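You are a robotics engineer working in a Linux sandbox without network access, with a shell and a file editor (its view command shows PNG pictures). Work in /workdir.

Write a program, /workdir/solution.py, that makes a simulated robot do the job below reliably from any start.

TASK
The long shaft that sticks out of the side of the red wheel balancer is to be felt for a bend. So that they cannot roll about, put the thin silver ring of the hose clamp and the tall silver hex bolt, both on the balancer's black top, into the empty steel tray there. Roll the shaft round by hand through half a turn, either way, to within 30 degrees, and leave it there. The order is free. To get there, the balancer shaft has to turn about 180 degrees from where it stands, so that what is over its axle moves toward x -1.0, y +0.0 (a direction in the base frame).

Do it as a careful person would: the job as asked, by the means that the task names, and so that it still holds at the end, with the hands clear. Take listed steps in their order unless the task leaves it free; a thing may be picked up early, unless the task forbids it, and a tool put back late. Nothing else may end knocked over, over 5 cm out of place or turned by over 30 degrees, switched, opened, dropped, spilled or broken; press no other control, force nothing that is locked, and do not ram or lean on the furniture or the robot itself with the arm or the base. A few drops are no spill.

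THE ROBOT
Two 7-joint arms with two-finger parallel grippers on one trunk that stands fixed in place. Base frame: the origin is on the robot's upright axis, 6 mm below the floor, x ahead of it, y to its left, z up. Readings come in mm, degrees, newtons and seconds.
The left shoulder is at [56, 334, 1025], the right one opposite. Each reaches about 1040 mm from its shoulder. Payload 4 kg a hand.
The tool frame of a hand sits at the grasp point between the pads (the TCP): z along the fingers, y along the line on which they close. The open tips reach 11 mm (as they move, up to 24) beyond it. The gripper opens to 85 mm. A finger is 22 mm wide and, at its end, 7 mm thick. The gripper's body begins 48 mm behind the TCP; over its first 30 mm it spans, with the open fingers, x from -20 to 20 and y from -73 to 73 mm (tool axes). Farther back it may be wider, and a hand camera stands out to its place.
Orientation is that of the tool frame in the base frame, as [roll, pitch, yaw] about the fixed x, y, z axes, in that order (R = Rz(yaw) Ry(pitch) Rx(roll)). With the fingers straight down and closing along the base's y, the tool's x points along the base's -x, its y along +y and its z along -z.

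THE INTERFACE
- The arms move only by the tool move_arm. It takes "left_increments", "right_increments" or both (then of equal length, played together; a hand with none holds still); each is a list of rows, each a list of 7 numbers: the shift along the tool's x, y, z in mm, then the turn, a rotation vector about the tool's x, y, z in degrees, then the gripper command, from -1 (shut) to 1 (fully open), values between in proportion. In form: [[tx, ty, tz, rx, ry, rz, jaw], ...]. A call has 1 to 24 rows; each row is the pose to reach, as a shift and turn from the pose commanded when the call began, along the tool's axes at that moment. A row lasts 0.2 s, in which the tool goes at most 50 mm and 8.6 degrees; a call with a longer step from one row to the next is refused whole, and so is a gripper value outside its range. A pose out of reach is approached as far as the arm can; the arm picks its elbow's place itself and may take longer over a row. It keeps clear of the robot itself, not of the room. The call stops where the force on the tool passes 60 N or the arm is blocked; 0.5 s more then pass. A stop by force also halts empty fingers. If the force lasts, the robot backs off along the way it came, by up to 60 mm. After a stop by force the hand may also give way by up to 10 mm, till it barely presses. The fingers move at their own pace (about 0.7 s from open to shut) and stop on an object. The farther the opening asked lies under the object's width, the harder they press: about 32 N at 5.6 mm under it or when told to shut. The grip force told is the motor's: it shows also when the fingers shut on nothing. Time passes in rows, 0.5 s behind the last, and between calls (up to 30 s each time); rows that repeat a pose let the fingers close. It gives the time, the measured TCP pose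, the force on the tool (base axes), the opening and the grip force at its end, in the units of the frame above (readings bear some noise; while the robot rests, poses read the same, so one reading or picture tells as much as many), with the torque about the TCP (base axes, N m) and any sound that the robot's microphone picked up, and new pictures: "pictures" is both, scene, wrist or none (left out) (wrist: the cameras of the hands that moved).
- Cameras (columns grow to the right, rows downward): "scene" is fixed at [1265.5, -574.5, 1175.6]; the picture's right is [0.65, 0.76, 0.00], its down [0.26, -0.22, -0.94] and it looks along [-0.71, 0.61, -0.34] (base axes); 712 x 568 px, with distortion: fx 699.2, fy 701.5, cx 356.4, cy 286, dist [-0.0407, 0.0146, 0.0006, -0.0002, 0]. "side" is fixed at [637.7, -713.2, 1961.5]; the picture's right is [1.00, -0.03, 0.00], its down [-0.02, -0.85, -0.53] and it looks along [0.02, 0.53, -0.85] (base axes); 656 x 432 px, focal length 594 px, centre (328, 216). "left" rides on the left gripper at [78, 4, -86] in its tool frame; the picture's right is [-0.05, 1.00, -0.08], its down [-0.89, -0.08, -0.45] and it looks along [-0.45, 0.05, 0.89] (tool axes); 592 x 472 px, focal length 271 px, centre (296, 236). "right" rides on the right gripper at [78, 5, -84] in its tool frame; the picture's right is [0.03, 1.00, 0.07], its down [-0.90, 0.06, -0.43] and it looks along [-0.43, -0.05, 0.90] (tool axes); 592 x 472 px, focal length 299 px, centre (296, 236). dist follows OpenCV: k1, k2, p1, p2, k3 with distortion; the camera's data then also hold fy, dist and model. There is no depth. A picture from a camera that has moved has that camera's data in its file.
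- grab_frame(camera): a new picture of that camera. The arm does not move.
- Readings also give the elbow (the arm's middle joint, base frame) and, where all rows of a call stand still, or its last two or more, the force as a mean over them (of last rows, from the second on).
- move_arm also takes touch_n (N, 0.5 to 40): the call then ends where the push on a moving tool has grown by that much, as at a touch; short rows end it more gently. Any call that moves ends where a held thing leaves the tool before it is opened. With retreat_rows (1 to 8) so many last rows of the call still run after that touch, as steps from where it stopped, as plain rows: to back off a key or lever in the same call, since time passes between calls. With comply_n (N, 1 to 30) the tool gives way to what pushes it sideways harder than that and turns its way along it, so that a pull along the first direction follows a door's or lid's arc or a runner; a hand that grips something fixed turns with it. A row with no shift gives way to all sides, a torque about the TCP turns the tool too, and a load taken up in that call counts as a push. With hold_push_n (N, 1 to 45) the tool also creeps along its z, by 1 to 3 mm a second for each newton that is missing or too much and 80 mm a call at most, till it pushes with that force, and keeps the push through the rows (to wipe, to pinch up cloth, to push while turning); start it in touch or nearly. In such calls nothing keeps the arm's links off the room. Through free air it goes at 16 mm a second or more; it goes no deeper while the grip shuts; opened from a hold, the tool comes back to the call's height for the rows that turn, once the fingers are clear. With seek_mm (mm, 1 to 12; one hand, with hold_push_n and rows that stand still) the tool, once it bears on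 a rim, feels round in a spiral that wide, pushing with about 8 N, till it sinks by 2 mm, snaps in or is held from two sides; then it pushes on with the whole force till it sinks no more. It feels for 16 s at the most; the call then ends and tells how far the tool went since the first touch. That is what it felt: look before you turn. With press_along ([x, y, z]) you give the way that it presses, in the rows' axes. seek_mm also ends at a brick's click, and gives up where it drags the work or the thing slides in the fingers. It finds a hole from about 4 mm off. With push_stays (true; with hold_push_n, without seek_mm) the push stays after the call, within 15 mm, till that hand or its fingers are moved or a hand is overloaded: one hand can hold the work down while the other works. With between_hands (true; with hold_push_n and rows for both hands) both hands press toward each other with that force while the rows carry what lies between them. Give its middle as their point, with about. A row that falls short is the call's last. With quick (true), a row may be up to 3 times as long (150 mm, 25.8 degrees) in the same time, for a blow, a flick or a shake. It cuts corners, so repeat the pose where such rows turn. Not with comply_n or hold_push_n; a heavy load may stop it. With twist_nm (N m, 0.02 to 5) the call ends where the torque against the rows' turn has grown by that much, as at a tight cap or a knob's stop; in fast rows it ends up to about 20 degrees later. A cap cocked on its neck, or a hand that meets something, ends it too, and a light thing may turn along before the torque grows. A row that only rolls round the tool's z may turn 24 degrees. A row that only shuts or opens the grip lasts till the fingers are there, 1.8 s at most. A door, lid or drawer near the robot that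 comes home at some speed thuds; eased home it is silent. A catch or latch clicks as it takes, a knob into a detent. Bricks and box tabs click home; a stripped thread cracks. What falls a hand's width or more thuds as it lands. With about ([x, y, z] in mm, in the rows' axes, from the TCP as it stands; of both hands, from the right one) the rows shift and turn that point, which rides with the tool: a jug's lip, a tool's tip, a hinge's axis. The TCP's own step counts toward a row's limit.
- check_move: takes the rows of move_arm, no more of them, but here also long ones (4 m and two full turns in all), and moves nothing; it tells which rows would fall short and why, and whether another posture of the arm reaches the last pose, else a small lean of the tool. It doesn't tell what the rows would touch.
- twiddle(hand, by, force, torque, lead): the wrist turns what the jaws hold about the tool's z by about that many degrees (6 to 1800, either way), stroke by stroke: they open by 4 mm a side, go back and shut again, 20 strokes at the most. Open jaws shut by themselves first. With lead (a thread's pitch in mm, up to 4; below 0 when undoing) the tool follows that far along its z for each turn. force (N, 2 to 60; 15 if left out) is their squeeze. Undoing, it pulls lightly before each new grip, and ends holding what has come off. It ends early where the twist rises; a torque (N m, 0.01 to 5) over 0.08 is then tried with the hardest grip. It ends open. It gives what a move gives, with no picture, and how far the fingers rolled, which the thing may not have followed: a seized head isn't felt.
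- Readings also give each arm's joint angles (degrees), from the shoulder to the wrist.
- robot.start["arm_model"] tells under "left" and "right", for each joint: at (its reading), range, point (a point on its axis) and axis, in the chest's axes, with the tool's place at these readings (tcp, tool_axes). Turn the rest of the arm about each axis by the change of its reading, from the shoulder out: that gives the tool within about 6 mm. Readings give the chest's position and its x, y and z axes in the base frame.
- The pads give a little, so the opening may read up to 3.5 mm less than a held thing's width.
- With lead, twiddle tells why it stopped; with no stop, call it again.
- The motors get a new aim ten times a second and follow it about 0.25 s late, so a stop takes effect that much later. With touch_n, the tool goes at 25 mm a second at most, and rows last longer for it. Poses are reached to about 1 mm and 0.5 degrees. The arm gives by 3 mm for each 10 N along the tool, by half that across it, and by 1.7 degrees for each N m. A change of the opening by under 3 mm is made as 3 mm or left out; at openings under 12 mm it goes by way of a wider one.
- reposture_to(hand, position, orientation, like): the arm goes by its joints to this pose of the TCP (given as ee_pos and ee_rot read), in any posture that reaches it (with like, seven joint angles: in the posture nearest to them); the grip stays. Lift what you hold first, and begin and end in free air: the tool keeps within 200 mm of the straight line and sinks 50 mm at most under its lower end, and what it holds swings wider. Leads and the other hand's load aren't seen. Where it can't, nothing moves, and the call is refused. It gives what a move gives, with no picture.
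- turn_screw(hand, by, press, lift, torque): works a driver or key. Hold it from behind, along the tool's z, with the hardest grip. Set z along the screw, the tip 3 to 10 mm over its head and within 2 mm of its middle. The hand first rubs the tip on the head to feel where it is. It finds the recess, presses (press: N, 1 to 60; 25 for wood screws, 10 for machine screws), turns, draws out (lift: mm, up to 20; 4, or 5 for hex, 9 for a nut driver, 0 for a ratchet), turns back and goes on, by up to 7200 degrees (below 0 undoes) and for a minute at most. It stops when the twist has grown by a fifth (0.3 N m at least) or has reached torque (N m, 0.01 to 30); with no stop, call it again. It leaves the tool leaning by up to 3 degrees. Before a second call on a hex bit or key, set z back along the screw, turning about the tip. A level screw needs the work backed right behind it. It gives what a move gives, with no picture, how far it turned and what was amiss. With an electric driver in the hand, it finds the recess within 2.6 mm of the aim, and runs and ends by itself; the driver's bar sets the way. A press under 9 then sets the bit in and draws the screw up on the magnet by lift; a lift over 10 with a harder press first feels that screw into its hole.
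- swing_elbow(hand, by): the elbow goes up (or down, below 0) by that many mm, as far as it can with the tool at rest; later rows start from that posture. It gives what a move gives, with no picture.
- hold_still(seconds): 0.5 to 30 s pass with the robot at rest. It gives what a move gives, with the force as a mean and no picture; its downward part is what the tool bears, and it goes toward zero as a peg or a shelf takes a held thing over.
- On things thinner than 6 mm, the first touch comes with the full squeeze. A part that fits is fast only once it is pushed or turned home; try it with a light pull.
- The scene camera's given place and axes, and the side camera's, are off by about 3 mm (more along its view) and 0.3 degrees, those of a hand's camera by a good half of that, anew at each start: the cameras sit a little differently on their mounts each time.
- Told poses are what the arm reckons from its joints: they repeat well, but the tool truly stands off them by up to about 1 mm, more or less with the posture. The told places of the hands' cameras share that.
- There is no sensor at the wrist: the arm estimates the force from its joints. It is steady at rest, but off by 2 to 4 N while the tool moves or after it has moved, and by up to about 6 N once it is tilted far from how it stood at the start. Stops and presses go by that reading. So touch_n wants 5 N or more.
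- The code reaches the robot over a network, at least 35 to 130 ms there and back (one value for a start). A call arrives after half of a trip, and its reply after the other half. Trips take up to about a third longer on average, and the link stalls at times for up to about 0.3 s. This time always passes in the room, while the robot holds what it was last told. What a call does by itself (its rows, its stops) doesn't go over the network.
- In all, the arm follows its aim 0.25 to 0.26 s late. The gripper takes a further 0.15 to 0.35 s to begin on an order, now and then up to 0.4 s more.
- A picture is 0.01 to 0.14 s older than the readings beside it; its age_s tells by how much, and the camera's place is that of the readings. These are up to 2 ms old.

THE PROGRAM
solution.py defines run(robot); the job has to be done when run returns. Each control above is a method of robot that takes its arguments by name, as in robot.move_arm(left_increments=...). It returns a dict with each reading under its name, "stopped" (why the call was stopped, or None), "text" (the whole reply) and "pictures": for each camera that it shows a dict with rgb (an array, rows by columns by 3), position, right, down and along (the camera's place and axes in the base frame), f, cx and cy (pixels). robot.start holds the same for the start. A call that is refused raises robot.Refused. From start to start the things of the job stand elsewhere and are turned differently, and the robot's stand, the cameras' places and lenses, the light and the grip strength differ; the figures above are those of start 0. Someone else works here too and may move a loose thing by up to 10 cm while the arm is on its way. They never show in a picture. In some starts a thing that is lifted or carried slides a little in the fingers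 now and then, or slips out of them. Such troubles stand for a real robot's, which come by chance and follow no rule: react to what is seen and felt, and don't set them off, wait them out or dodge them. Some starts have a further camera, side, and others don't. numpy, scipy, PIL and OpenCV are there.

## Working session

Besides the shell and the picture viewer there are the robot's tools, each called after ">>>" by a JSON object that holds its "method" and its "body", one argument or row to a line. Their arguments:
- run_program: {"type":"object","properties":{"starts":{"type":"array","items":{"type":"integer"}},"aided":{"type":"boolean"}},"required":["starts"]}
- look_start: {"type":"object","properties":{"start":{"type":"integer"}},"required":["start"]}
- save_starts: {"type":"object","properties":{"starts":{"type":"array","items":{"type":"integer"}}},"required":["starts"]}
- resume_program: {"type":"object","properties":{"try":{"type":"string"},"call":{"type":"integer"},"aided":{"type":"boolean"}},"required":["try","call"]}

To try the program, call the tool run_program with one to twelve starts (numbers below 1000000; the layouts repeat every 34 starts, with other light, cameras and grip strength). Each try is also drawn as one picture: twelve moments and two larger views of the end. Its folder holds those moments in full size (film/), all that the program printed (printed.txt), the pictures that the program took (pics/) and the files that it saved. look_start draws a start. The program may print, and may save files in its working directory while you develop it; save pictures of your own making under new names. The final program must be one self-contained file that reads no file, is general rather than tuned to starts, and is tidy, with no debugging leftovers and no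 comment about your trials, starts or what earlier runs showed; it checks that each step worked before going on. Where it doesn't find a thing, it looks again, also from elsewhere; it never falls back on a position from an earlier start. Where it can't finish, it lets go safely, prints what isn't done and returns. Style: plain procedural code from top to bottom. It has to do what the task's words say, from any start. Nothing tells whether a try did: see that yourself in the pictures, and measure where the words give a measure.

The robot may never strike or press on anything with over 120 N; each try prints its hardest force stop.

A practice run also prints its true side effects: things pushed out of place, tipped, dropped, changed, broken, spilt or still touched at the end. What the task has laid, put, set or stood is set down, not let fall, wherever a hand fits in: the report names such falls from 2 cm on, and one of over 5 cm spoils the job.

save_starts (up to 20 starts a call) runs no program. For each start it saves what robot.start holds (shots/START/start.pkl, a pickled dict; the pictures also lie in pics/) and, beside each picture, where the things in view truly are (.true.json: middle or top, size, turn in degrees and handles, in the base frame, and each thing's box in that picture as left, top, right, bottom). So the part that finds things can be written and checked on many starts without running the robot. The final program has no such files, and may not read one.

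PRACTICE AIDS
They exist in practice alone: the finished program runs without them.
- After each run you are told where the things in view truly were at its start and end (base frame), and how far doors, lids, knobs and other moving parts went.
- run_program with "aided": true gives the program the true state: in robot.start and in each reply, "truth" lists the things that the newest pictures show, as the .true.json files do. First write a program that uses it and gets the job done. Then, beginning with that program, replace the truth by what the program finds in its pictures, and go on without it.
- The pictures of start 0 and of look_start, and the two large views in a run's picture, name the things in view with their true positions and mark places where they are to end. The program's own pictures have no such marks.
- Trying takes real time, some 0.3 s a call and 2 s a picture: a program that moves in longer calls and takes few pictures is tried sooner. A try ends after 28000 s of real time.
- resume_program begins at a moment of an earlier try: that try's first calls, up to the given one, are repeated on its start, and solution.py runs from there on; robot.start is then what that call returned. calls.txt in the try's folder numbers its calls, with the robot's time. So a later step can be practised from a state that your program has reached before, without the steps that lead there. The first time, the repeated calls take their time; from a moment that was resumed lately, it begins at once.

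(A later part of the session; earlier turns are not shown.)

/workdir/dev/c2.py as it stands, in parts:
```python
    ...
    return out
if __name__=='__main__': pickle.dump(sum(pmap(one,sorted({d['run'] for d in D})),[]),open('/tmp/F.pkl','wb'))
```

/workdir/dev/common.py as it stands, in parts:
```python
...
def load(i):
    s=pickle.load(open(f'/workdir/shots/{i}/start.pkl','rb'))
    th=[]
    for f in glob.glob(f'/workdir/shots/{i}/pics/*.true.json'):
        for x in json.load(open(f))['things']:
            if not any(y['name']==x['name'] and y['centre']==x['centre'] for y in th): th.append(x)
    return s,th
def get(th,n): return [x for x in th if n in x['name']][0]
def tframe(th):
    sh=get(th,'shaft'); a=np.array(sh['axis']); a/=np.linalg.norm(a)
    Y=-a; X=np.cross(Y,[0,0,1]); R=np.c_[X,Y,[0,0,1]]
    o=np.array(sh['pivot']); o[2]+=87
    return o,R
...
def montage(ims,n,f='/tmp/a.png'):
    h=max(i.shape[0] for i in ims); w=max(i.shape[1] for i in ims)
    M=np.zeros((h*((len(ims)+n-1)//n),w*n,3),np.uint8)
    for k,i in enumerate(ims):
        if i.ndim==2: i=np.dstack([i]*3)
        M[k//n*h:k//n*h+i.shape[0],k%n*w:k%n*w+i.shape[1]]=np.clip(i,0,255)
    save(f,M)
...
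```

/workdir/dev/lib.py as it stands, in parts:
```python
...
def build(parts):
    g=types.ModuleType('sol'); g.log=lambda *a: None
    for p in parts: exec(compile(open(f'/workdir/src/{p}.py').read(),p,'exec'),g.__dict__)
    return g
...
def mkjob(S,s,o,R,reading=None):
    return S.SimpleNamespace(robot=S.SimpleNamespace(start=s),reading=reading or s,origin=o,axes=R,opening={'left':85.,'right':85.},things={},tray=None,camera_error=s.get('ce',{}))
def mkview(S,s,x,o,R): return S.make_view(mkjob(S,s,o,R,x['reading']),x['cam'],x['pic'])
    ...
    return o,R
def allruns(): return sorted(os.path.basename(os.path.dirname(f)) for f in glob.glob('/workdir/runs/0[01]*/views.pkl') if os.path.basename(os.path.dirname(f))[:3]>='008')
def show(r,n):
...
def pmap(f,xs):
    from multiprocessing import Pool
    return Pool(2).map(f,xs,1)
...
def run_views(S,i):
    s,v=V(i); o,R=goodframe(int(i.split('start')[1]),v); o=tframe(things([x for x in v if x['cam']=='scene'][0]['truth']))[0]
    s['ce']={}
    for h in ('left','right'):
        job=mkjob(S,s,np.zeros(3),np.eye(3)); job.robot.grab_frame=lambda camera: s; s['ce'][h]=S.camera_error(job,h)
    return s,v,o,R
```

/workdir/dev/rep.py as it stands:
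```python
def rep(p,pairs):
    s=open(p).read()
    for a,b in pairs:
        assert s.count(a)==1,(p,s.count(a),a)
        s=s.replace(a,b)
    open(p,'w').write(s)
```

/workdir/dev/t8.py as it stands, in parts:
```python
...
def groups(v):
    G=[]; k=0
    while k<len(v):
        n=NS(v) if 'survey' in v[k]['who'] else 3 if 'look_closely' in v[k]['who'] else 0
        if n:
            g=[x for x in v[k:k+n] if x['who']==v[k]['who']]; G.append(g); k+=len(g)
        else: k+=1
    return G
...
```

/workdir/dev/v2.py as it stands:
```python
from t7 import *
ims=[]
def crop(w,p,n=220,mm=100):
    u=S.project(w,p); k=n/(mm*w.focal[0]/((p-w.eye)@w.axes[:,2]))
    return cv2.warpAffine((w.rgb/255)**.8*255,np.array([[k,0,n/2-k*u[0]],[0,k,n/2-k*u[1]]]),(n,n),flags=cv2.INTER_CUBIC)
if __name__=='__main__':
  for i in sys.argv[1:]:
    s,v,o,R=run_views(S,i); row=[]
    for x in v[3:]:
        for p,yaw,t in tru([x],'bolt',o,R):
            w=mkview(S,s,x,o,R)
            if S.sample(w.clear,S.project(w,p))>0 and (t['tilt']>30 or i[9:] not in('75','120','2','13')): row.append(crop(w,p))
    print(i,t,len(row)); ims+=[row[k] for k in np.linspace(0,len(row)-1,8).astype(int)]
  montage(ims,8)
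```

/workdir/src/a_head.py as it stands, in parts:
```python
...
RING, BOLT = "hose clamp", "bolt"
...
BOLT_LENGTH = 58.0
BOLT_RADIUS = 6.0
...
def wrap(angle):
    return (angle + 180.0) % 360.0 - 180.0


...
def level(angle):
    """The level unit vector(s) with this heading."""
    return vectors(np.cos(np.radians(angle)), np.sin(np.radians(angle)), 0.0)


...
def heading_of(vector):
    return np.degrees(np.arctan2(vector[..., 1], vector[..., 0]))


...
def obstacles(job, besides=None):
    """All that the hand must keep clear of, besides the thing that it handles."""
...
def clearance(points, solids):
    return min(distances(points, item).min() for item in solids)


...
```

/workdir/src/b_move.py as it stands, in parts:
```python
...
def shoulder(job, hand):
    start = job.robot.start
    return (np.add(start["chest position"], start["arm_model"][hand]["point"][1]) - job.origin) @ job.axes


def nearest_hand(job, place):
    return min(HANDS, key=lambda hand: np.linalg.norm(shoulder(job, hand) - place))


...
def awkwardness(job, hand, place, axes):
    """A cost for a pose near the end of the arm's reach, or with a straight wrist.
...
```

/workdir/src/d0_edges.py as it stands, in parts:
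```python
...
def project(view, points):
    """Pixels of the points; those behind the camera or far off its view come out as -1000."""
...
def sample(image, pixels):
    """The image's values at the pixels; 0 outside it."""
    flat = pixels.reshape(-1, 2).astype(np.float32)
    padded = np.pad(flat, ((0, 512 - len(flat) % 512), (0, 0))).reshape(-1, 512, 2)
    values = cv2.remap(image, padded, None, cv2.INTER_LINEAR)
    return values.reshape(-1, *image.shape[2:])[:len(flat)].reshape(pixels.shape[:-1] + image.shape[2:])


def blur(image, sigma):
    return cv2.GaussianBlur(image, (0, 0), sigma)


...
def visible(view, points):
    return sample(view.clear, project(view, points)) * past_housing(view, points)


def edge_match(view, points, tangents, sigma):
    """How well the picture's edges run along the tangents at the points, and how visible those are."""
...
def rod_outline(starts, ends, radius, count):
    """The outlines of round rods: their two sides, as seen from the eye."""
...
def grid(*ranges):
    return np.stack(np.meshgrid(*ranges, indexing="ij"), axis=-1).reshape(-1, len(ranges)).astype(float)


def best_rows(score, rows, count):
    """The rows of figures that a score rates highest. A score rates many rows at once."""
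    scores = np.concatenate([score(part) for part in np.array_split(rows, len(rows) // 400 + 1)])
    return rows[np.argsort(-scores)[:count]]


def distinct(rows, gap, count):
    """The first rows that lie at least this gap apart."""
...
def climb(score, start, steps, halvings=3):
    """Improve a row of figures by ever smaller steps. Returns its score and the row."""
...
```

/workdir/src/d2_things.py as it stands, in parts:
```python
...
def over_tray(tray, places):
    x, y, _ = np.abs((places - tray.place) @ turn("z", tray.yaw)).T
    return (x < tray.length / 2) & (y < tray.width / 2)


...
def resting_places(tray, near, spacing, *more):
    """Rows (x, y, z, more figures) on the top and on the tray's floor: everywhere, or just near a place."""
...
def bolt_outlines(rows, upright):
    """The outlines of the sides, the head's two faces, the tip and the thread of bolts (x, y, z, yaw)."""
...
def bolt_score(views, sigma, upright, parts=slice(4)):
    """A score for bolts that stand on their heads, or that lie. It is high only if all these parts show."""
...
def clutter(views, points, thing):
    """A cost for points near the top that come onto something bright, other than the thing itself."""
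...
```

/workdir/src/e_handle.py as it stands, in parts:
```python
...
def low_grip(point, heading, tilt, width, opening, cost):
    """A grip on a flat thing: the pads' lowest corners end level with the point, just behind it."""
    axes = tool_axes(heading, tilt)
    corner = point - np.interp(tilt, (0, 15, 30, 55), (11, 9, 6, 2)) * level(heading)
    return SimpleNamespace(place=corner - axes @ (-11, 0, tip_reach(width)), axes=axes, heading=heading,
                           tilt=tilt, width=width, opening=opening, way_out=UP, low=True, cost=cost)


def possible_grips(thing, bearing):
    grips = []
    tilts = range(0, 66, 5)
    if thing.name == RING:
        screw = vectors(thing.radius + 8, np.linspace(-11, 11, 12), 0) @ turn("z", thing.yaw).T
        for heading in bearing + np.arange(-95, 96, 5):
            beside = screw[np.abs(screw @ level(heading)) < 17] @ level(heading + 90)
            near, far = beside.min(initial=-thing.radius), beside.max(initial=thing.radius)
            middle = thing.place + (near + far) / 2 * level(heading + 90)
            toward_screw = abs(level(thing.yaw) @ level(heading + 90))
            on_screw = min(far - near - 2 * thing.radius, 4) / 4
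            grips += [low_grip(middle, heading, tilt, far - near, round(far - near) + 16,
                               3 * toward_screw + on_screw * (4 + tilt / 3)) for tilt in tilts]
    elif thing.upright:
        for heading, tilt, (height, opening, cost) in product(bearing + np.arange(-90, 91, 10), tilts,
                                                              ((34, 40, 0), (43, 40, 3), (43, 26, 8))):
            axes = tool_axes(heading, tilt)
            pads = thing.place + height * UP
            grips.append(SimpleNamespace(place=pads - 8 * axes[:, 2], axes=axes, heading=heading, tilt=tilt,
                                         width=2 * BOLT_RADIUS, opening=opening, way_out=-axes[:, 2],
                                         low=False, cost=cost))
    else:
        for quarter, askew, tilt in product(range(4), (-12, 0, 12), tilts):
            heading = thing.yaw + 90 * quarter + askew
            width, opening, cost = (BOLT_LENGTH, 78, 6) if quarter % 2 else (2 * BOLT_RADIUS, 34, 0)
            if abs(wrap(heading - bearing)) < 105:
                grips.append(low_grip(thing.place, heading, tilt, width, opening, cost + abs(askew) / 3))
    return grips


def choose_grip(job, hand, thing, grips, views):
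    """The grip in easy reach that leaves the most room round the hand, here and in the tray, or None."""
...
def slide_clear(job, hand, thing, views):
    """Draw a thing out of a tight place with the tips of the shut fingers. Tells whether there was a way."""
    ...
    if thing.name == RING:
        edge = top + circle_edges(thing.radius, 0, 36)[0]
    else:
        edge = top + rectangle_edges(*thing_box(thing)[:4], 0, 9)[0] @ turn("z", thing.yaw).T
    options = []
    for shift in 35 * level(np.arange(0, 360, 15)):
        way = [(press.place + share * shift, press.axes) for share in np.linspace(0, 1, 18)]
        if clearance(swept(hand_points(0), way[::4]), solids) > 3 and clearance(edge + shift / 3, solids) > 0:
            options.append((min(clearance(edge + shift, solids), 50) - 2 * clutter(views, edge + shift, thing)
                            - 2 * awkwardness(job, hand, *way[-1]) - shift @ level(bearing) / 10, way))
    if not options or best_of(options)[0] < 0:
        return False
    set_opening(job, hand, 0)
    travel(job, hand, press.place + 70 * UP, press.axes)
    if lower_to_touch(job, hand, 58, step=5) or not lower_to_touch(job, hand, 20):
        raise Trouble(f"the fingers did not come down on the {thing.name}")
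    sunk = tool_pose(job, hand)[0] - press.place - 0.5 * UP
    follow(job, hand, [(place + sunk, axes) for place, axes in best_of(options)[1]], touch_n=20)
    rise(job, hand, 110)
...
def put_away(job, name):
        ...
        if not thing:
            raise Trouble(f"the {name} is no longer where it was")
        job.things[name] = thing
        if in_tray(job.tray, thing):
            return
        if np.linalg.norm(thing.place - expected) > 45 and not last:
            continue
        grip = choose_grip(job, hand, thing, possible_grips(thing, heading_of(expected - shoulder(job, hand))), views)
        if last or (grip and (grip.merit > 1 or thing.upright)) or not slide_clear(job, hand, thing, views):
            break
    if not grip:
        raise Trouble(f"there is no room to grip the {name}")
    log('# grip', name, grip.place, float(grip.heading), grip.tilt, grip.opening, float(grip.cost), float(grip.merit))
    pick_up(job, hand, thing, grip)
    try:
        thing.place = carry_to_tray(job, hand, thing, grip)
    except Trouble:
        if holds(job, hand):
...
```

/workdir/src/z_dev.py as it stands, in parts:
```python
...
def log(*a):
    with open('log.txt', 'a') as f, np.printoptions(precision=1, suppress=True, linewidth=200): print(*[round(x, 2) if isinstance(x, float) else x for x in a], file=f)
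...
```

```bash
cd /workdir && cat > dev/g1.py <<'EOF'
from lib import *
S=build(['a_head','b_move','c_look','d0_edges','d1_balancer','d2_things','e_handle'])
S.clutter=lambda *a:0
def mk(i):
    s,th=load(i); o,R=tframe(th); job=mkjob(S,s,o,R); job.tried={S.RING:[],S.BOLT:[]}; y0=S.heading_of(R[:,0])
    t=get(th,'tray'); P=lambda t:((np.array(t['centre'])-o)@R)*(1,1,0)
    job.tray=S.SimpleNamespace(name='tray',place=P(t),yaw=t['yaw']-y0,length=t['size'][0],width=t['size'][1],height=t['size'][2])
    return job,P(get(th,'bolt'))
def one(i):
    try: job,b=mk(i)
    except IndexError: return (i,'nobolt')
    rng=np.random.default_rng(i); out=''; bad=[]
    for k in range(13):
        while True:
            bolt=S.SimpleNamespace(name=S.BOLT,place=b+(k>0)*rng.uniform(10,60)*S.level(rng.uniform(0,360)),yaw=rng.uniform(0,360),upright=k==0)
            job.things={S.BOLT:bolt}
            if k==0 or S.clearance(bolt.place+8*S.UP+np.outer([-25,0,25],S.level(bolt.yaw)),S.obstacles(job,bolt))>8: break
        h=S.nearest_hand(job,bolt.place)
        g=S.choose_grip(job,h,bolt,S.possible_grips(bolt,S.heading_of(bolt.place-S.shoulder(job,h))),[])
        out+=' %2d/%3d'%(g.tilt,g.merit) if g else ' ------'
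        if not g: bad.append(np.round([*bolt.place[:2],bolt.yaw%180]).astype(int).tolist())
    return i,h[0],b[:2].round(),out,bad[:3]
if __name__=='__main__':
    for r in pmap(one,range(34)): print(*r)
EOF
python3 - <<'EOF'
import sys; sys.path.insert(0,'dev')
from rep import rep
rep('src/e_handle.py',[('''        for quarter, askew, tilt in product(range(4), (-12, 0, 12), tilts):
            heading = thing.yaw + 90 * quarter + askew
            width, opening, cost = (BOLT_LENGTH, 78, 6) if quarter % 2 else (2 * BOLT_RADIUS, 34, 0)
            if abs(wrap(heading - bearing)) < 105:
                grips.append(low_grip(thing.place, heading, tilt, width, opening, cost + abs(askew) / 3))
''','''        for heading, tilt, along in product(bearing + np.arange(-100, 101, 10), tilts, (0, 14)):
            askew = abs(wrap(2 * (heading - thing.yaw))) / 2
            opening = 4 * round(np.interp(askew, (0, 30, 45, 60), (32, 44, 56, 80)) / 4)
            if askew < 35 or not along:
                grips.append(low_grip(thing.place + along * level(thing.yaw), heading, tilt, 2 * BOLT_RADIUS, opening,
                                      np.interp(askew, (0, 45, 68, 90), (0, 4, 10, 5)) + along / 4))
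''')])
EOF
cd dev; export OMP_NUM_THREADS=1; time python3 g1.py
```

```text
0 r [231. 284.]  40/  3 55/ -3 ------ ------ 50/ -7 40/ -1 35/  3 35/ -3 35/  5 45/  0 35/ -7 45/ -7 50/-10 [[225, 244, 16], [253, 232, 1]]
1 l [283. 449.]  40/  3 ------ 45/  2 40/  1 45/ -2 45/ -4 40/ -6 35/  5 40/  1 45/  0 50/ -3 35/  4 35/  3 [[261, 502, 152]]
2 r [311. 522.]  50/ -6 45/  1 20/  7 40/ -2 65/ -3 65/ -4 65/ -8 60/  0 60/  1 30/ -2 65/  2 40/  1 65/ -7 []
3 r [279. 371.]  45/  1 50/ -1 50/ -6 40/  0 60/ -3 40/ -2 40/  1 35/  0 35/  2 55/ -9 50/ -7 45/ -4 50/ -4 []
4 l [257. 430.]  35/  6 35/  5 45/ -5 35/  5 35/  5 35/  4 30/  2 40/  2 30/  7 40/ -1 30/  7 35/  2 30/  7 []
5 l [281. 415.]  45/  1 50/ -4 65/ -3 40/ -2 50/ -3 35/  5 50/ -4 65/ -3 50/ -7 65/ -4 65/ -4 45/ -5 60/ -1 []
6 l [170. 456.]  30/  8 35/  2 35/  2 30/  0 30/  2 45/ -1 15/  1 30/  5 25/  6 55/ -7 30/ -7 20/  5 45/-18 []
7 l [181. 465.]  25/ 10 30/  0 25/  2 35/  0 20/  7 30/  2 35/  1 20/  9 20/  7 15/ 10 35/  1 25/  4 30/  1 []
8 l [203. 414.]  35/  6 40/  1 35/  3 35/  0 35/  1 45/  2 35/  5 35/  1 35/  4 30/  6 45/  0 35/  2 35/  3 []
9 l [196. 498.]  60/ -5 35/  1 50/ -2 45/ -9 55/ -7 45/ -6 65/ -8 50/-12 60/ -2 40/ -3 55/ -7 45/-13 ------ [[240, 522, 155]]
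10 l [183. 409.]  40/  3 35/-10 40/  0 50/ -7 40/  0 45/ -4 40/ -2 35/ -3 ------ 30/-10 35/  2 35/ -6 35/  2 [[168, 441, 102]]
11 l [236. 414.]  35/  4 35/  3 35/  4 35/  5 50/  0 35/  4 30/  6 35/  5 35/  0 45/ -2 35/  2 40/  2 35/  0 []
12 l [301. 451.]  65/ -1 45/ -7 65/-12 65/ -8 65/ -3 40/  0 60/ -6 60/-10 65/ -6 65/ -6 45/ -2 65/ -7 65/ -5 []
13 l [162. 461.]   5/ 12  0/  7  0/ 10 10/  5  0/  9  5/ 10  0/  5  5/ 11  5/ 11  5/ 10  0/  9  5/ 11 10/  5 []
14 l [170. 417.]  30/  7 ------ 35/  0 30/-10 35/  2 30/  2 40/  0 35/  5 30/ -2 40/  1 40/ -2 40/  0 40/  0 [[160, 370, 168]]
15 l [249. 278.]  35/  6 35/  0 30/  8 40/  0 30/  2 40/  0 25/  7 45/  1 35/ -4 35/  0 35/  3 30/  6 60/ -1 []
16 l [262. 387.]  45/  1 45/  0 55/ -7 45/ -4 45/  0 45/ -5 40/  3 40/  2 45/ -2 45/ -3 45/ -5 50/ -2 60/ -6 []
17 l [264. 391.]  40/  3 40/  1 35/ -1 40/  0 40/  0 55/  0 60/ -2 35/  5 65/  0 40/  1 65/ -1 50/ -2 60/  0 []
18 l [247. 507.]  65/-13 ------ 50/ -4 65/ -4 65/ -8 55/  0 45/  0 55/  2 65/-13 ------ ------ ------ ------ [[261, 505, 23], [280, 540, 6], [232, 519, 73]]
19 l [181. 501.]  50/ -1 ------ ------ 50/  0 25/ -5 ------ 50/  2 40/  0 ------ ------ 45/ -5 25/ -4 40/ -1 [[177, 513, 79], [134, 489, 112], [144, 518, 159]]
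20 l [204. 362.]  35/  6 30/  5 35/  0 35/  2 35/  3 35/  3 35/  5 35/  2 30/  7 35/  1 40/  1 30/  0 35/  0 []
21 l [201. 406.]  30/  8 25/  8 30/  8 35/  2 30/  0 25/  1 20/  9 20/  9 30/  3 20/  3 30/  3 25/  7 30/  3 []
22 l [232. 266.]  30/  6 25/  7 60/ -8 30/  2 25/  4 35/  1 35/  4 30/  6 30/  4 35/  0 60/-18 ------ 35/  0 [[284, 243, 177]]
23 l [265. 498.]  65/ -5 60/ -8 ------ ------ 60/-18 55/ -1 40/  2 50/ -5 ------ 60/ -7 60/ -6 50/ -8 60/-10 [[269, 517, 78], [236, 515, 126], [322, 502, 118]]
24 l [320. 446.]  50/  3 30/  6 ------ 35/  4 ------ 60/ -4 55/  1 45/  2 45/ -1 40/  1 35/  2 40/  0 50/  1 [[366, 474, 87], [376, 457, 109]]
25 l [254. 273.]  45/  1 50/-10 60/ -4 ------ 50/ -5 40/  1 40/ -6 60/-17 40/  2 60/-17 50/ -8 40/ -2 60/-10 [[260, 246, 53]]
26 l [300. 486.]  65/ -1 45/  0 ------ 55/ -7 50/ -2 65/ -7 65/ -8 40/  2 60/ -6 65/ -2 35/  1 ------ 60/ -4 [[320, 523, 20], [293, 519, 39]]
27 l [296. 483.]  65/  1 60/ -6 60/-15 55/-12 60/ -7 40/ -3 55/  0 ------ 35/  2 60/ -3 ------ 60/ -7 60/ -9 [[350, 493, 124], [278, 509, 144]]
28 l [301. 401.]  60/ -6 60/-11 ------ 45/ -6 ------ 55/ -6 ------ 60/ -7 55/ -5 ------ ------ 60/ -6 45/  0 [[352, 385, 12], [347, 423, 167], [342, 405, 54]]
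29 l [144. 501.]  40/ -3 ------ ------ 30/  0 35/  1 35/ -6 ------ ------ 40/ -2 ------ ------ ------ ------ [[160, 518, 7], [123, 521, 8], [155, 498, 160]]
30 l [220. 393.]  40/  4 40/  1 40/  1 40/  0 30/  7 35/  0 45/ -3 40/  3 40/  2 35/  0 35/  5 45/ -1 35/  3 []
31 l [180. 414.]  20/ 10 20/  8 20/ 10 15/ 10 20/  7 20/  5 20/  8 20/  6 25/  5 20/  4 15/  1 20/  5 20/  6 []
32 l [129. 454.]  20/ 10 20/  5 ------ 25/  5 25/  8 15/  2 20/  6 25/  7 30/  3 15/  1  5/ -3 20/  1 40/ -6 [[102, 403, 119]]
33 l [274. 524.]  30/ -3  0/  1  5/  8 65/-13 55/  4 45/ -2 35/  0  5/  7 45/ -1 15/  5 40/ -9  5/  9 35/ -3 []
real	2m38.316s
user	4m50.938s
sys	0m0.163s
```

```bash
cd /workdir && python3 - <<'EOF'
import sys; sys.path.insert(0,'dev')
from rep import rep
rep('src/e_handle.py',[('''        if last or (grip and (grip.merit > 1 or thing.upright)) or not slide_clear(job, hand, thing, views):
''','''        cramped = not grip or (name == RING and grip.merit < 1)
        if last or not cramped or not slide_clear(job, hand, thing, views):
'''),
('''            options.append((min(clearance(edge + shift, solids), 50) - 2 * clutter(views, edge + shift, thing)
                            - 2 * awkwardness(job, hand, *way[-1]) - shift @ level(bearing) / 10, way))
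''','''            strain = awkwardness(job, hand, *way[-1]) - awkwardness(job, hand, *way[0])
            options.append((min(clearance(edge + shift, solids), 50) - 2 * clutter(views, edge + shift, thing)
                            - 2 * strain - shift @ level(bearing) / 10, way))
''')])
EOF
cd dev; export OMP_NUM_THREADS=1; time python3 c1.py; cat > v3.py <<'EOF'
from v2 import *
D=pickle.load(open('/tmp/D.pkl','rb')); L=[d for d in D if not d['up']]; print(len(L),sum(d['near'] is None for d in L))
seen=set(); cache={}
for d in L:
    key=(d['run'],*np.round(d['bolt'][:2]/60))
    if d['near'] is None or key in seen or np.linalg.norm(d['near']-d['bolt'])>80: continue
    seen.add(key)
    if d['run'] not in cache: cache={d['run']:run_views(S,d['run'])}
    s,v,o,R=cache[d['run']]
    for k in d['ks'][::2]: ims.append(crop(mkview(S,s,v[k],o,R),d['bolt'],180,110))
    print(d['run'],d['bolt'].round(),end='; ')
montage(ims[:48],8)
EOF
python3 v3.py
```

```text
45 28
008_start75 [137. 489.   8.]; 010_start120 [305. 534.   8.]; 012_start141 [ 65. 263.   8.]; 012_start141 [ 89. 285.   8.]; 012_start141 [ 95. 309.   8.]; 012_start141 [-35. 295.  11.]; 012_start149 [218. 449.   8.]; 012_start149 [  6. 370.  12.]; multiprocessing.pool.RemoteTraceback: 
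"""
Traceback (most recent call last):
  File "/workdir/dev/c1.py", line 3, in one
    s,v,o,R=run_views(S,i); out=[]; done=[]; job=mkjob(S,s,o,R); G=groups(v); idx={id(x):k for k,x in enumerate(v)}
            ~~~~~~~~~^^^^^
  File "/workdir/dev/lib.py", line 32, in run_views
    s,v=V(i); o,R=goodframe(int(i.split('start')[1]),v); o=tframe(things([x for x in v if x['cam']=='scene'][0]['truth']))[0]
                                                           ~~~~~~^^^^^^^^^^^^^^^^^^^^^^^^^^^^^^^^^^^^^^^^^^^^^^^^^^^^^^^^^
  File "/workdir/dev/common.py", line 11, in tframe
    sh=get(th,'shaft'); a=np.array(sh['axis']); a/=np.linalg.norm(a)
  File "/workdir/dev/common.py", line 9, in get
    def get(th,n): return [x for x in th if n in x['name']][0]
                                      ^^
TypeError: 'NoneType' object is not iterable
"""

The above exception was the direct cause of the following exception:

Traceback (most recent call last):
  File "/workdir/dev/c1.py", line 21, in <module>
    D=sum(pmap(one,allruns()),[]); pickle.dump(D,open('/tmp/D.pkl','wb')); print(len(D))
          ~~~~^^^^^^^^^^^^^^^
  File "/workdir/dev/lib.py", line 24, in pmap
    return Pool(2).map(f,xs,1)
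           ~~~~~~~~~~~^^^^^^^^
TypeError: 'NoneType' object is not iterable

real	2m55.937s
user	5m45.152s
sys	0m3.148s
```

View /tmp/a.png

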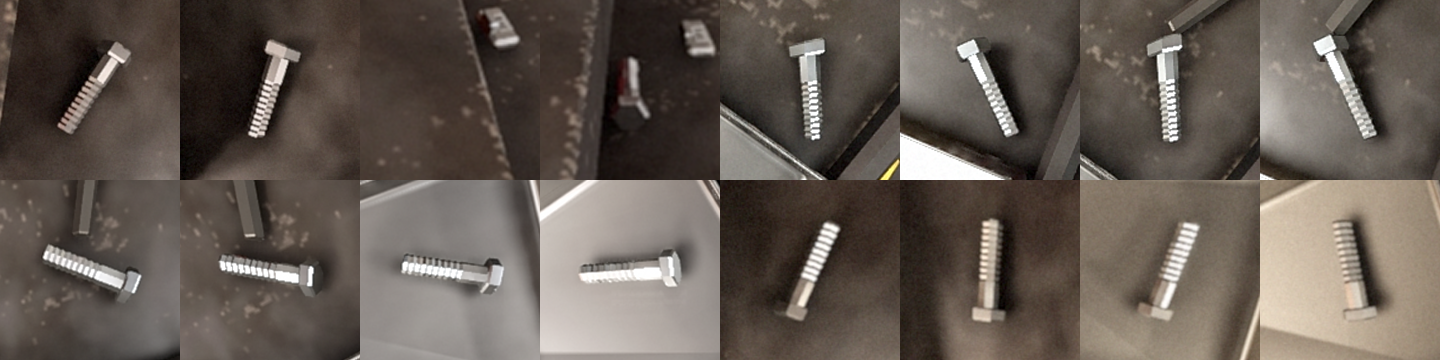

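```bash
cd /workdir/dev; export OMP_NUM_THREADS=1; python3 - <<'EOF'
from rep import rep
rep('lib.py',[("[:3]>='008')","[:3]>='008' and \"('shaft'\" in open(os.path.dirname(f)+'/log.txt').read())")])
EOF
python3 -c "
from lib import *
print(len(allruns()))"; time python3 c1.py; python3 v3.py
```

```text
45
413
165 81
008_start75 [137. 489.   8.]; 010_start120 [305. 534.   8.]; 012_start141 [ 65. 263.   8.]; 012_start141 [ 89. 285.   8.]; 012_start141 [ 95. 309.   8.]; 012_start141 [-35. 295.  11.]; 012_start149 [218. 449.   8.]; 012_start149 [  6. 370.  12.]; 013_start144 [179. 382.   8.]; 013_start144 [-34. 338.  12.]; 013_start145 [177. 518.   7.]; 013_start146 [169. 370.   8.]; 013_start146 [168. 329.   8.]; 013_start146 [ 32. 419.  11.]; 013_start147 [229. 373.   8.]; 013_start147 [ -8. 467.  12.]; 013_start148 [250. 475.   8.]; 013_start148 [  1. 484.  12.]; 013_start150 [165. 377.   8.]; 013_start150 [183. 400.   8.]; 013_start150 [121. 404.   8.]; 013_start151 [237. 248.   7.]; 013_start151 [251. 277.   7.]; 013_start151 [ -8. 439.  12.]; 013_start152 [256. 425.   7.]; 013_start152 [ 44. 471.  11.]; 
real	3m11.743s
user	6m13.937s
sys	0m3.517s
```

View /tmp/a.png

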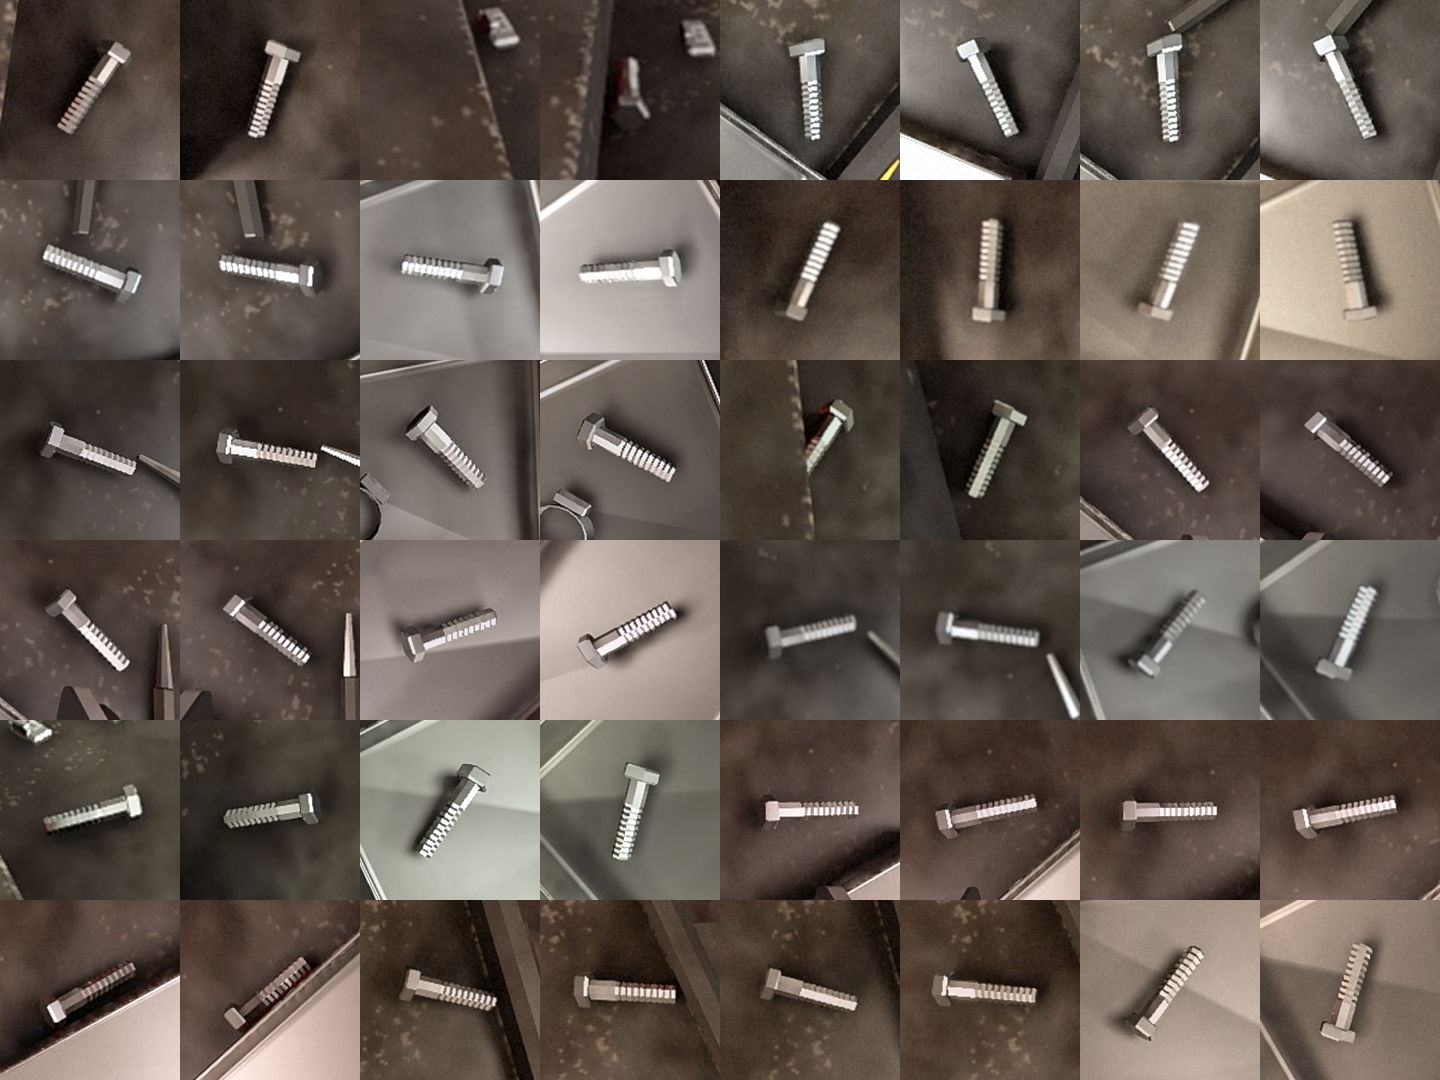

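```bash
cd /workdir/dev; export OMP_NUM_THREADS=1; cat > c4.py <<'EOF'
from t8 import *
D=pickle.load(open('/tmp/D.pkl','rb'))
def avg(W,name,P):
    a=np.array([(S.sample(getattr(w,name),S.project(w,P)),S.visible(w,P)) for w in W])
    return (a[:,0]*a[:,1]).sum(0)/np.maximum(a[:,1].sum(0),1)
def prep(w): w.busy=S.blur(np.linalg.norm(w.edges,axis=2),1.5); return w
def feats(W,W0,row,up):
    rows=row[None]; ax=np.zeros((1,3))+S.UP if up else S.level(rows[:,3])-.08*S.UP; ft=rows[:,:3] if up else rows[:,:3]+8*S.UP-29*ax
    O=S.bolt_outlines(rows,up)+[S.rod_outline(ft+12*ax,ft+24*ax,5.7,4),S.rod_outline(ft+30*ax,ft+54*ax,5.5,4),S.rod_outline(ft+2*ax,ft+6*ax,10,4)]
    M=lambda W:np.array([[[a.mean() for a in S.edge_match(w,*o(w.eye),1)] for w in W] for o in O])
    def B(W):
        out=[]
        for o in (S.rod_outline(ft+4*ax,ft+54*ax,2,8),S.rod_outline(ft+18*ax,ft+58*ax,14,8),S.rod_outline(ft+66*ax,ft+68*ax,4,2),S.rod_outline(ft-12*ax,ft-10*ax,5,2)):
            r=[]
            for w in W:
                P=o(w.eye)[0]; u=S.project(w,P); vis=S.visible(w,P); r.append([(S.sample(w.busy,u)*vis).mean(),vis.mean(),(S.sample(w.bright,u)*vis).mean()])
            out.append(r)
        return np.array(out)
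    return M(W),M(W0),B(W),B(W0)
def one(i):
    s,v,o,R=run_views(S,i); W0=[prep(mkview(S,s,y,o,R)) for y in groups(v)[0]]; out=[]; n=0
    for k,d in enumerate(D):
        if d['run']!=i: continue
        W=[prep(mkview(S,s,v[j],o,R)) for j in d['ks']]
        P=S.resting_places(d['tray'],d['near'],4); P=P[np.linalg.norm(P[:,:2]-d['ring'][:2],axis=1)>28]
        P=S.best_rows(lambda r:avg(W,'busy',r+8*S.UP)-.5*avg(W0,'busy',r+8*S.UP),P,400)
        rank=np.flatnonzero(np.linalg.norm(P[:,:2]-d['bolt'][:2],axis=1)<3.5); rank=rank[0] if len(rank) else 999
        rows=np.array([[*p,y] for p in P for y in range(0,360,15)])
        f=lambda sg:S.bolt_score(W,sg,False)
        c=[S.climb(f(1),r,(1,1,0,3),1)[1] for r in S.distinct(S.best_rows(f(2),rows,300),25,10)]
        c=[(r,0) for r in c if d['up'] or np.linalg.norm(r[:2]-d['bolt'][:2])>20]
        if not d['up'] and (d['near'] is None or np.linalg.norm(d['near']-d['bolt'])<90):
            p=d['bolt']; r=S.best_rows(f(1),S.grid(p[0]+np.arange(-3,4),p[1]+np.arange(-3,4),[4*S.over_tray(d['tray'],p)],range(0,360,5)),1)[0]; c.append((r,1))
        for r,l in c: out.append(dict(k=k,up=False,l=l,row=r,rank=rank,f=feats(W,W0,r,False)))
        for r in d['c']:
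            e=np.linalg.norm(r[:2]-d['bolt'][:2])
            if (d['up'] and e<3.5) or e>20 or not d['up']: out.append(dict(k=k,up=True,l=int(d['up'] and e<3.5),row=r,rank=0,f=feats(W,W0,r,True)))
    return out
if __name__=='__main__':
    F=sum(pmap(one,allruns()),[]); pickle.dump(F,open('/tmp/F.pkl','wb')); print(len(F),np.sort([f['rank'] for f in F if f['l'] and not f['up']])[-30:])
EOF
time python3 c4.py
```

```text
7229 [ 47  47  47  52  54  55  56  57  58  61  62  63  64  73  74  76 102 103
 110 133 146 147 150 166 177 178 187 248 251 999]
real	6m26.936s
user	12m40.712s
sys	0m2.962s
```

```bash
cd /workdir/dev; export OMP_NUM_THREADS=1; cat > c5.py <<'EOF'
from lib import *
from scipy.optimize import minimize
D=pickle.load(open('/tmp/D.pkl','rb')); F=pickle.load(open('/tmp/F.pkl','rb'))
np.set_printoptions(precision=2,suppress=True,linewidth=190)
def base(M,l=1.5,c=0): return M[:,:,c].sum(1)/np.maximum(M[:,:,1].sum(1),l)
def pv(M,l=1.5): return (np.sqrt(np.maximum(M[:,:,0]*M[:,:,1],0)).sum(1)/np.maximum(M[:,:,1].sum(1),l))
def red(a): return np.r_[a[:4],a[4:7].mean(),a[7:]]
names='sides h0 h8 tip thr plain tside hside'.split(); names=names+[n+'0' for n in names]+[a+b for a in ('E','Eo','B') for b in ('in','side','tip','head')]
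def X(f): return np.r_[red(pv(f['f'][0])),red(pv(f['f'][1])),base(f['f'][2]),base(f['f'][3]),base(f['f'][2],c=2)]
def rep(tag,sc,G):
    l=np.array([f['l'] for f in G])>0; cl=np.array([D[f['k']]['near'] is not None for f in G]); ks=np.array([f['k'] for f in G])
    for c in (0,1):
        m=cl==c; lost=sum(sc[(ks==k)&~l].max(initial=-9)>s for k,s in zip(ks[m&l],sc[m&l]))
        print(tag,'close' if c else 'survey',(m&l).sum(),'lost',lost,np.percentile(sc[m&l],[0,2,5,10,25,50]),np.sort(sc[m&~l])[::-1][[0,1,3,8,20,60]])
def fit(A,l,lam=.3):
    w=minimize(lambda w:np.logaddexp(0,-(2*l-1)*(A@w[1:]+w[0])).sum()+lam*.01*w[1:]@w[1:],np.zeros(A.shape[1]+1),method='L-BFGS-B').x; return w
def data(up):
    G=[f for f in F if f['up']==up and not (f['l'] and D[f['k']]['near'] is not None and np.linalg.norm(D[f['k']]['near']-f['row'][:3])>90)]
    return G,np.array([X(f) for f in G]),np.array([f['l'] for f in G])
if __name__=='__main__':
  for up in (False,True):
    G,A,l=data(up); w=fit(A,l)
    for n,t,s,f,x in zip(names,A[l>0].mean(0),A[l>0].std(0),A[l==0].mean(0),w[1:]): print('%s %.2f±%.2f/%.2f w%.1f;'%(n,t,s,f,x),end=' ')
    print(); rep('lr',A@w[1:]+w[0],G)
EOF
python3 c5.py
```

```text
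sides 0.79±0.08/0.38 w5.0; h0 0.60±0.09/0.50 w2.1; h8 0.43±0.10/0.44 w0.7; tip 0.62±0.10/0.35 w3.4; thr 0.20±0.20/0.14 w3.3; plain 0.79±0.10/0.24 w8.4; tside 0.78±0.10/0.39 w4.7; hside 0.49±0.19/0.10 w3.0; sides0 0.11±0.09/0.33 w-3.3; h00 0.15±0.12/0.42 w-7.5; h80 0.12±0.11/0.38 w-2.3; tip0 0.07±0.07/0.28 w-6.8; thr0 0.09±0.06/0.14 w-3.5; plain0 0.09±0.08/0.22 w-8.7; tside0 0.11±0.09/0.36 w-2.3; hside0 0.13±0.12/0.09 w0.8; Ein 0.69±0.08/0.41 w11.1; Eside 0.22±0.08/0.28 w2.5; Etip 0.21±0.13/0.31 w-6.5; Ehead 0.18±0.14/0.26 w-1.5; Eoin 0.18±0.11/0.41 w-2.9; Eoside 0.18±0.11/0.29 w-1.4; Eotip 0.17±0.13/0.31 w5.3; Eohead 0.26±0.23/0.27 w2.6; Bin 0.79±0.28/0.09 w3.3; Bside -0.10±0.06/-0.01 w-2.5; Btip -0.08±0.12/-0.00 w-3.6; Bhead -0.08±0.14/0.02 w-0.5; 
lr survey 81 lost 0 [1.63 2.37 4.05 5.37 7.48 9.78] [-2.68 -3.05 -4.1  -6.56 -8.31 -9.88]
lr close 59 lost 0 [ 4.29  4.52  5.11  6.58  8.43 10.14] [-2.84 -3.02 -4.18 -4.9  -6.28 -7.49]
sides 0.66±0.08/0.26 w6.9; h0 0.66±0.08/0.46 w8.9; h8 0.66±0.08/0.43 w5.7; tip 0.70±0.13/0.23 w14.8; thr 0.12±0.09/0.17 w-2.0; plain 0.58±0.10/0.27 w4.5; tside 0.69±0.09/0.24 w9.4; hside 0.59±0.14/0.39 w-3.7; sides0 0.42±0.30/0.20 w-1.4; h00 0.42±0.31/0.35 w-6.5; h80 0.43±0.30/0.34 w-1.3; tip0 0.45±0.33/0.12 w6.4; thr0 0.11±0.09/0.16 w0.8; plain0 0.36±0.25/0.24 w-2.5; tside0 0.45±0.32/0.18 w0.3; hside0 0.43±0.27/0.34 w0.9; Ein 0.48±0.10/0.32 w2.8; Eside 0.13±0.06/0.28 w-8.4; Etip 0.39±0.15/0.28 w-2.1; Ehead 0.71±0.09/0.48 w1.1; Eoin 0.38±0.22/0.32 w1.8; Eoside 0.14±0.07/0.28 w-8.1; Eotip 0.33±0.18/0.26 w-1.6; Eohead 0.48±0.32/0.43 w4.1; Bin 0.27±0.26/0.20 w-1.9; Bside -0.04±0.04/0.02 w-2.0; Btip 0.12±0.14/0.04 w-1.8; Bhead 0.33±0.28/0.14 w3.7; 
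lr survey 79 lost 0 [2.64 2.9  3.44 3.92 6.63 8.74] [-3.29 -3.38 -3.61 -4.98 -5.93 -7.42]
lr close 83 lost 0 [ 3.24  4.63  4.9   5.68  7.95 10.16] [-4.35 -4.69 -4.93 -5.11 -6.17 -7.7 ]
```

```bash
cd /workdir/dev; export OMP_NUM_THREADS=1; cat > c6.py <<'EOF'
from c5 import *
for up in (False,True):
    G,A,l=data(up); v=dict(zip(names,A.T)); globals().update(v)
    b=np.sqrt(np.maximum([red(base(f['f'][0])) for f in G],0)).T; b0=np.sqrt(np.maximum([red(base(f['f'][1])) for f in G],0)).T
    P=(2*sides+h0+h8+2*tip)/6; P0=(2*sides0+h00+h80+2*tip0)/6; Q=(2*b[0]+b[1]+b[2]+2*b[3])/6; Q0=(2*b0[0]+b0[1]+b0[2]+2*b0[3])/6; P3=(sides+h0+tip)/3; P30=(sides0+h00+tip0)/3; Q3=(b[0]+b[1]+b[3])/3
    print('up',up)
    for e in (['P','P,P0','P3,P30','Q,Q0','P,Eoin','P,Ein,Eoin,Eside','P,P0,Ein,Eside','P,P0,Bin','P,P0,Ein-Eside,Bin','P,Ein,Eside,Etip,thr,Bin,hside,plain'] if not up else ['P','P3','Q','P,Eside','P3,Eside','Q,Eside','P,Eside,Ein','P,Eside,Bin']):
        B=np.atleast_2d(eval(e)).T; w=fit(B,l,.05); print(e,w[1:]/w[1]); rep('   ',B@w[1:]/w[1],G)
EOF
python3 c6.py
```

```text
up False
P [1.]
    survey 81 lost 13 [0.39 0.46 0.51 0.55 0.59 0.65] [0.67 0.67 0.66 0.65 0.64 0.61]
    close 59 lost 0 [0.51 0.56 0.59 0.6  0.63 0.66] [0.67 0.67 0.64 0.63 0.6  0.56]
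P,P0 [ 1.   -0.64]
    survey 81 lost 1 [0.27 0.37 0.44 0.49 0.55 0.57] [0.51 0.51 0.45 0.33 0.3  0.25]
    close 59 lost 0 [0.41 0.48 0.51 0.52 0.57 0.6 ] [0.42 0.4  0.38 0.37 0.35 0.31]
P3,P30 [ 1.   -0.69]
    survey 81 lost 1 [0.29 0.38 0.48 0.51 0.56 0.59] [0.56 0.5  0.4  0.33 0.29 0.23]
    close 59 lost 0 [0.43 0.5  0.52 0.55 0.58 0.62] [0.41 0.41 0.4  0.39 0.36 0.32]
Q,Q0 [ 1.   -0.56]
    survey 81 lost 1 [0.34 0.41 0.44 0.5  0.58 0.6 ] [0.55 0.54 0.48 0.37 0.33 0.29]
    close 59 lost 0 [0.45 0.49 0.53 0.55 0.58 0.61] [0.43 0.42 0.41 0.4  0.38 0.35]
P,Eoin [ 1.   -0.63]
    survey 81 lost 3 [0.11 0.3  0.36 0.41 0.49 0.52] [0.51 0.48 0.44 0.42 0.4  0.37]
    close 59 lost 0 [0.37 0.4  0.43 0.47 0.51 0.57] [0.42 0.41 0.41 0.38 0.38 0.34]
P,Ein,Eoin,Eside [ 1.    0.92 -0.62  0.06]
    survey 81 lost 1 [0.66 0.93 0.99 1.02 1.1  1.14] [0.97 0.89 0.85 0.82 0.8  0.76]
    close 59 lost 0 [0.94 0.98 1.03 1.07 1.14 1.18] [0.93 0.91 0.9  0.82 0.78 0.73]
P,P0,Ein,Eside [ 1.   -0.77  0.66 -0.04]
    survey 81 lost 1 [0.61 0.77 0.82 0.86 0.94 1.  ] [0.85 0.76 0.74 0.68 0.65 0.58]
    close 59 lost 0 [0.85 0.86 0.89 0.92 0.99 1.04] [0.77 0.77 0.75 0.69 0.64 0.59]
P,P0,Bin [ 1.   -1.15  0.25]
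    survey 81 lost 1 [0.29 0.39 0.43 0.55 0.67 0.74] [0.55 0.48 0.33 0.27 0.2  0.16]
    close 59 lost 0 [0.37 0.6  0.6  0.63 0.67 0.76] [0.39 0.38 0.35 0.33 0.32 0.28]
P,P0,Ein-Eside,Bin [ 1.   -1.08  0.39  0.23]
    survey 81 lost 1 [0.41 0.49 0.57 0.7  0.83 0.91] [0.69 0.46 0.39 0.37 0.28 0.24]
    close 59 lost 0 [0.49 0.75 0.78 0.82 0.85 0.96] [0.47 0.45 0.45 0.43 0.4  0.36]
P,Ein,Eside,Etip,thr,Bin,hside,plain [ 1.    1.4  -0.44 -0.45 -0.03  0.01  0.22  0.37]
    survey 81 lost 0 [1.27 1.4  1.43 1.46 1.71 1.81] [1.46 1.45 1.43 1.39 1.33 1.26]
    close 59 lost 0 [1.54 1.55 1.61 1.65 1.73 1.87] [1.49 1.48 1.43 1.42 1.34 1.21]
up True
P [1.]
    survey 79 lost 3 [0.43 0.45 0.49 0.55 0.62 0.68] [0.56 0.55 0.52 0.51 0.48 0.45]
    close 83 lost 0 [0.56 0.59 0.61 0.61 0.65 0.68] [0.52 0.51 0.48 0.47 0.44 0.42]
P3 [1.]
    survey 79 lost 3 [0.45 0.48 0.5  0.55 0.61 0.67] [0.56 0.56 0.53 0.52 0.51 0.47]
    close 83 lost 0 [0.58 0.59 0.6  0.62 0.65 0.69] [0.54 0.53 0.51 0.49 0.46 0.43]
Q [1.]
    survey 79 lost 3 [0.52 0.55 0.58 0.61 0.64 0.69] [0.6  0.59 0.58 0.54 0.52 0.48]
    close 83 lost 0 [0.6  0.61 0.62 0.63 0.66 0.69] [0.59 0.55 0.53 0.51 0.49 0.45]
P,Eside [ 1.   -0.68]
    survey 79 lost 3 [0.37 0.39 0.42 0.46 0.54 0.58] [0.45 0.42 0.42 0.38 0.35 0.3 ]
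    close 83 lost 0 [0.42 0.44 0.46 0.51 0.57 0.61] [0.37 0.35 0.32 0.3  0.29 0.26]
P3,Eside [ 1.   -0.62]
    survey 79 lost 2 [0.4  0.42 0.43 0.46 0.54 0.58] [0.46 0.43 0.43 0.41 0.37 0.32]
    close 83 lost 0 [0.45 0.45 0.47 0.52 0.58 0.62] [0.4  0.36 0.35 0.33 0.31 0.28]
Q,Eside [ 1.   -0.39]
    survey 79 lost 3 [0.49 0.51 0.53 0.55 0.59 0.63] [0.54 0.53 0.52 0.47 0.44 0.4 ]
    close 83 lost 0 [0.53 0.54 0.55 0.58 0.61 0.65] [0.51 0.45 0.43 0.41 0.39 0.35]
P,Eside,Ein [ 1.   -1.06  0.31]
    survey 79 lost 0 [0.45 0.46 0.48 0.53 0.64 0.7 ] [0.47 0.47 0.43 0.41 0.39 0.34]
    close 83 lost 0 [0.5  0.5  0.54 0.56 0.65 0.7 ] [0.43 0.4  0.37 0.34 0.32 0.29]
P,Eside,Bin [ 1.   -0.68 -0.07]
    survey 79 lost 3 [0.33 0.36 0.39 0.42 0.51 0.56] [0.39 0.38 0.37 0.33 0.31 0.26]
    close 83 lost 0 [0.38 0.4  0.44 0.49 0.57 0.59] [0.36 0.32 0.31 0.3  0.28 0.25]
```

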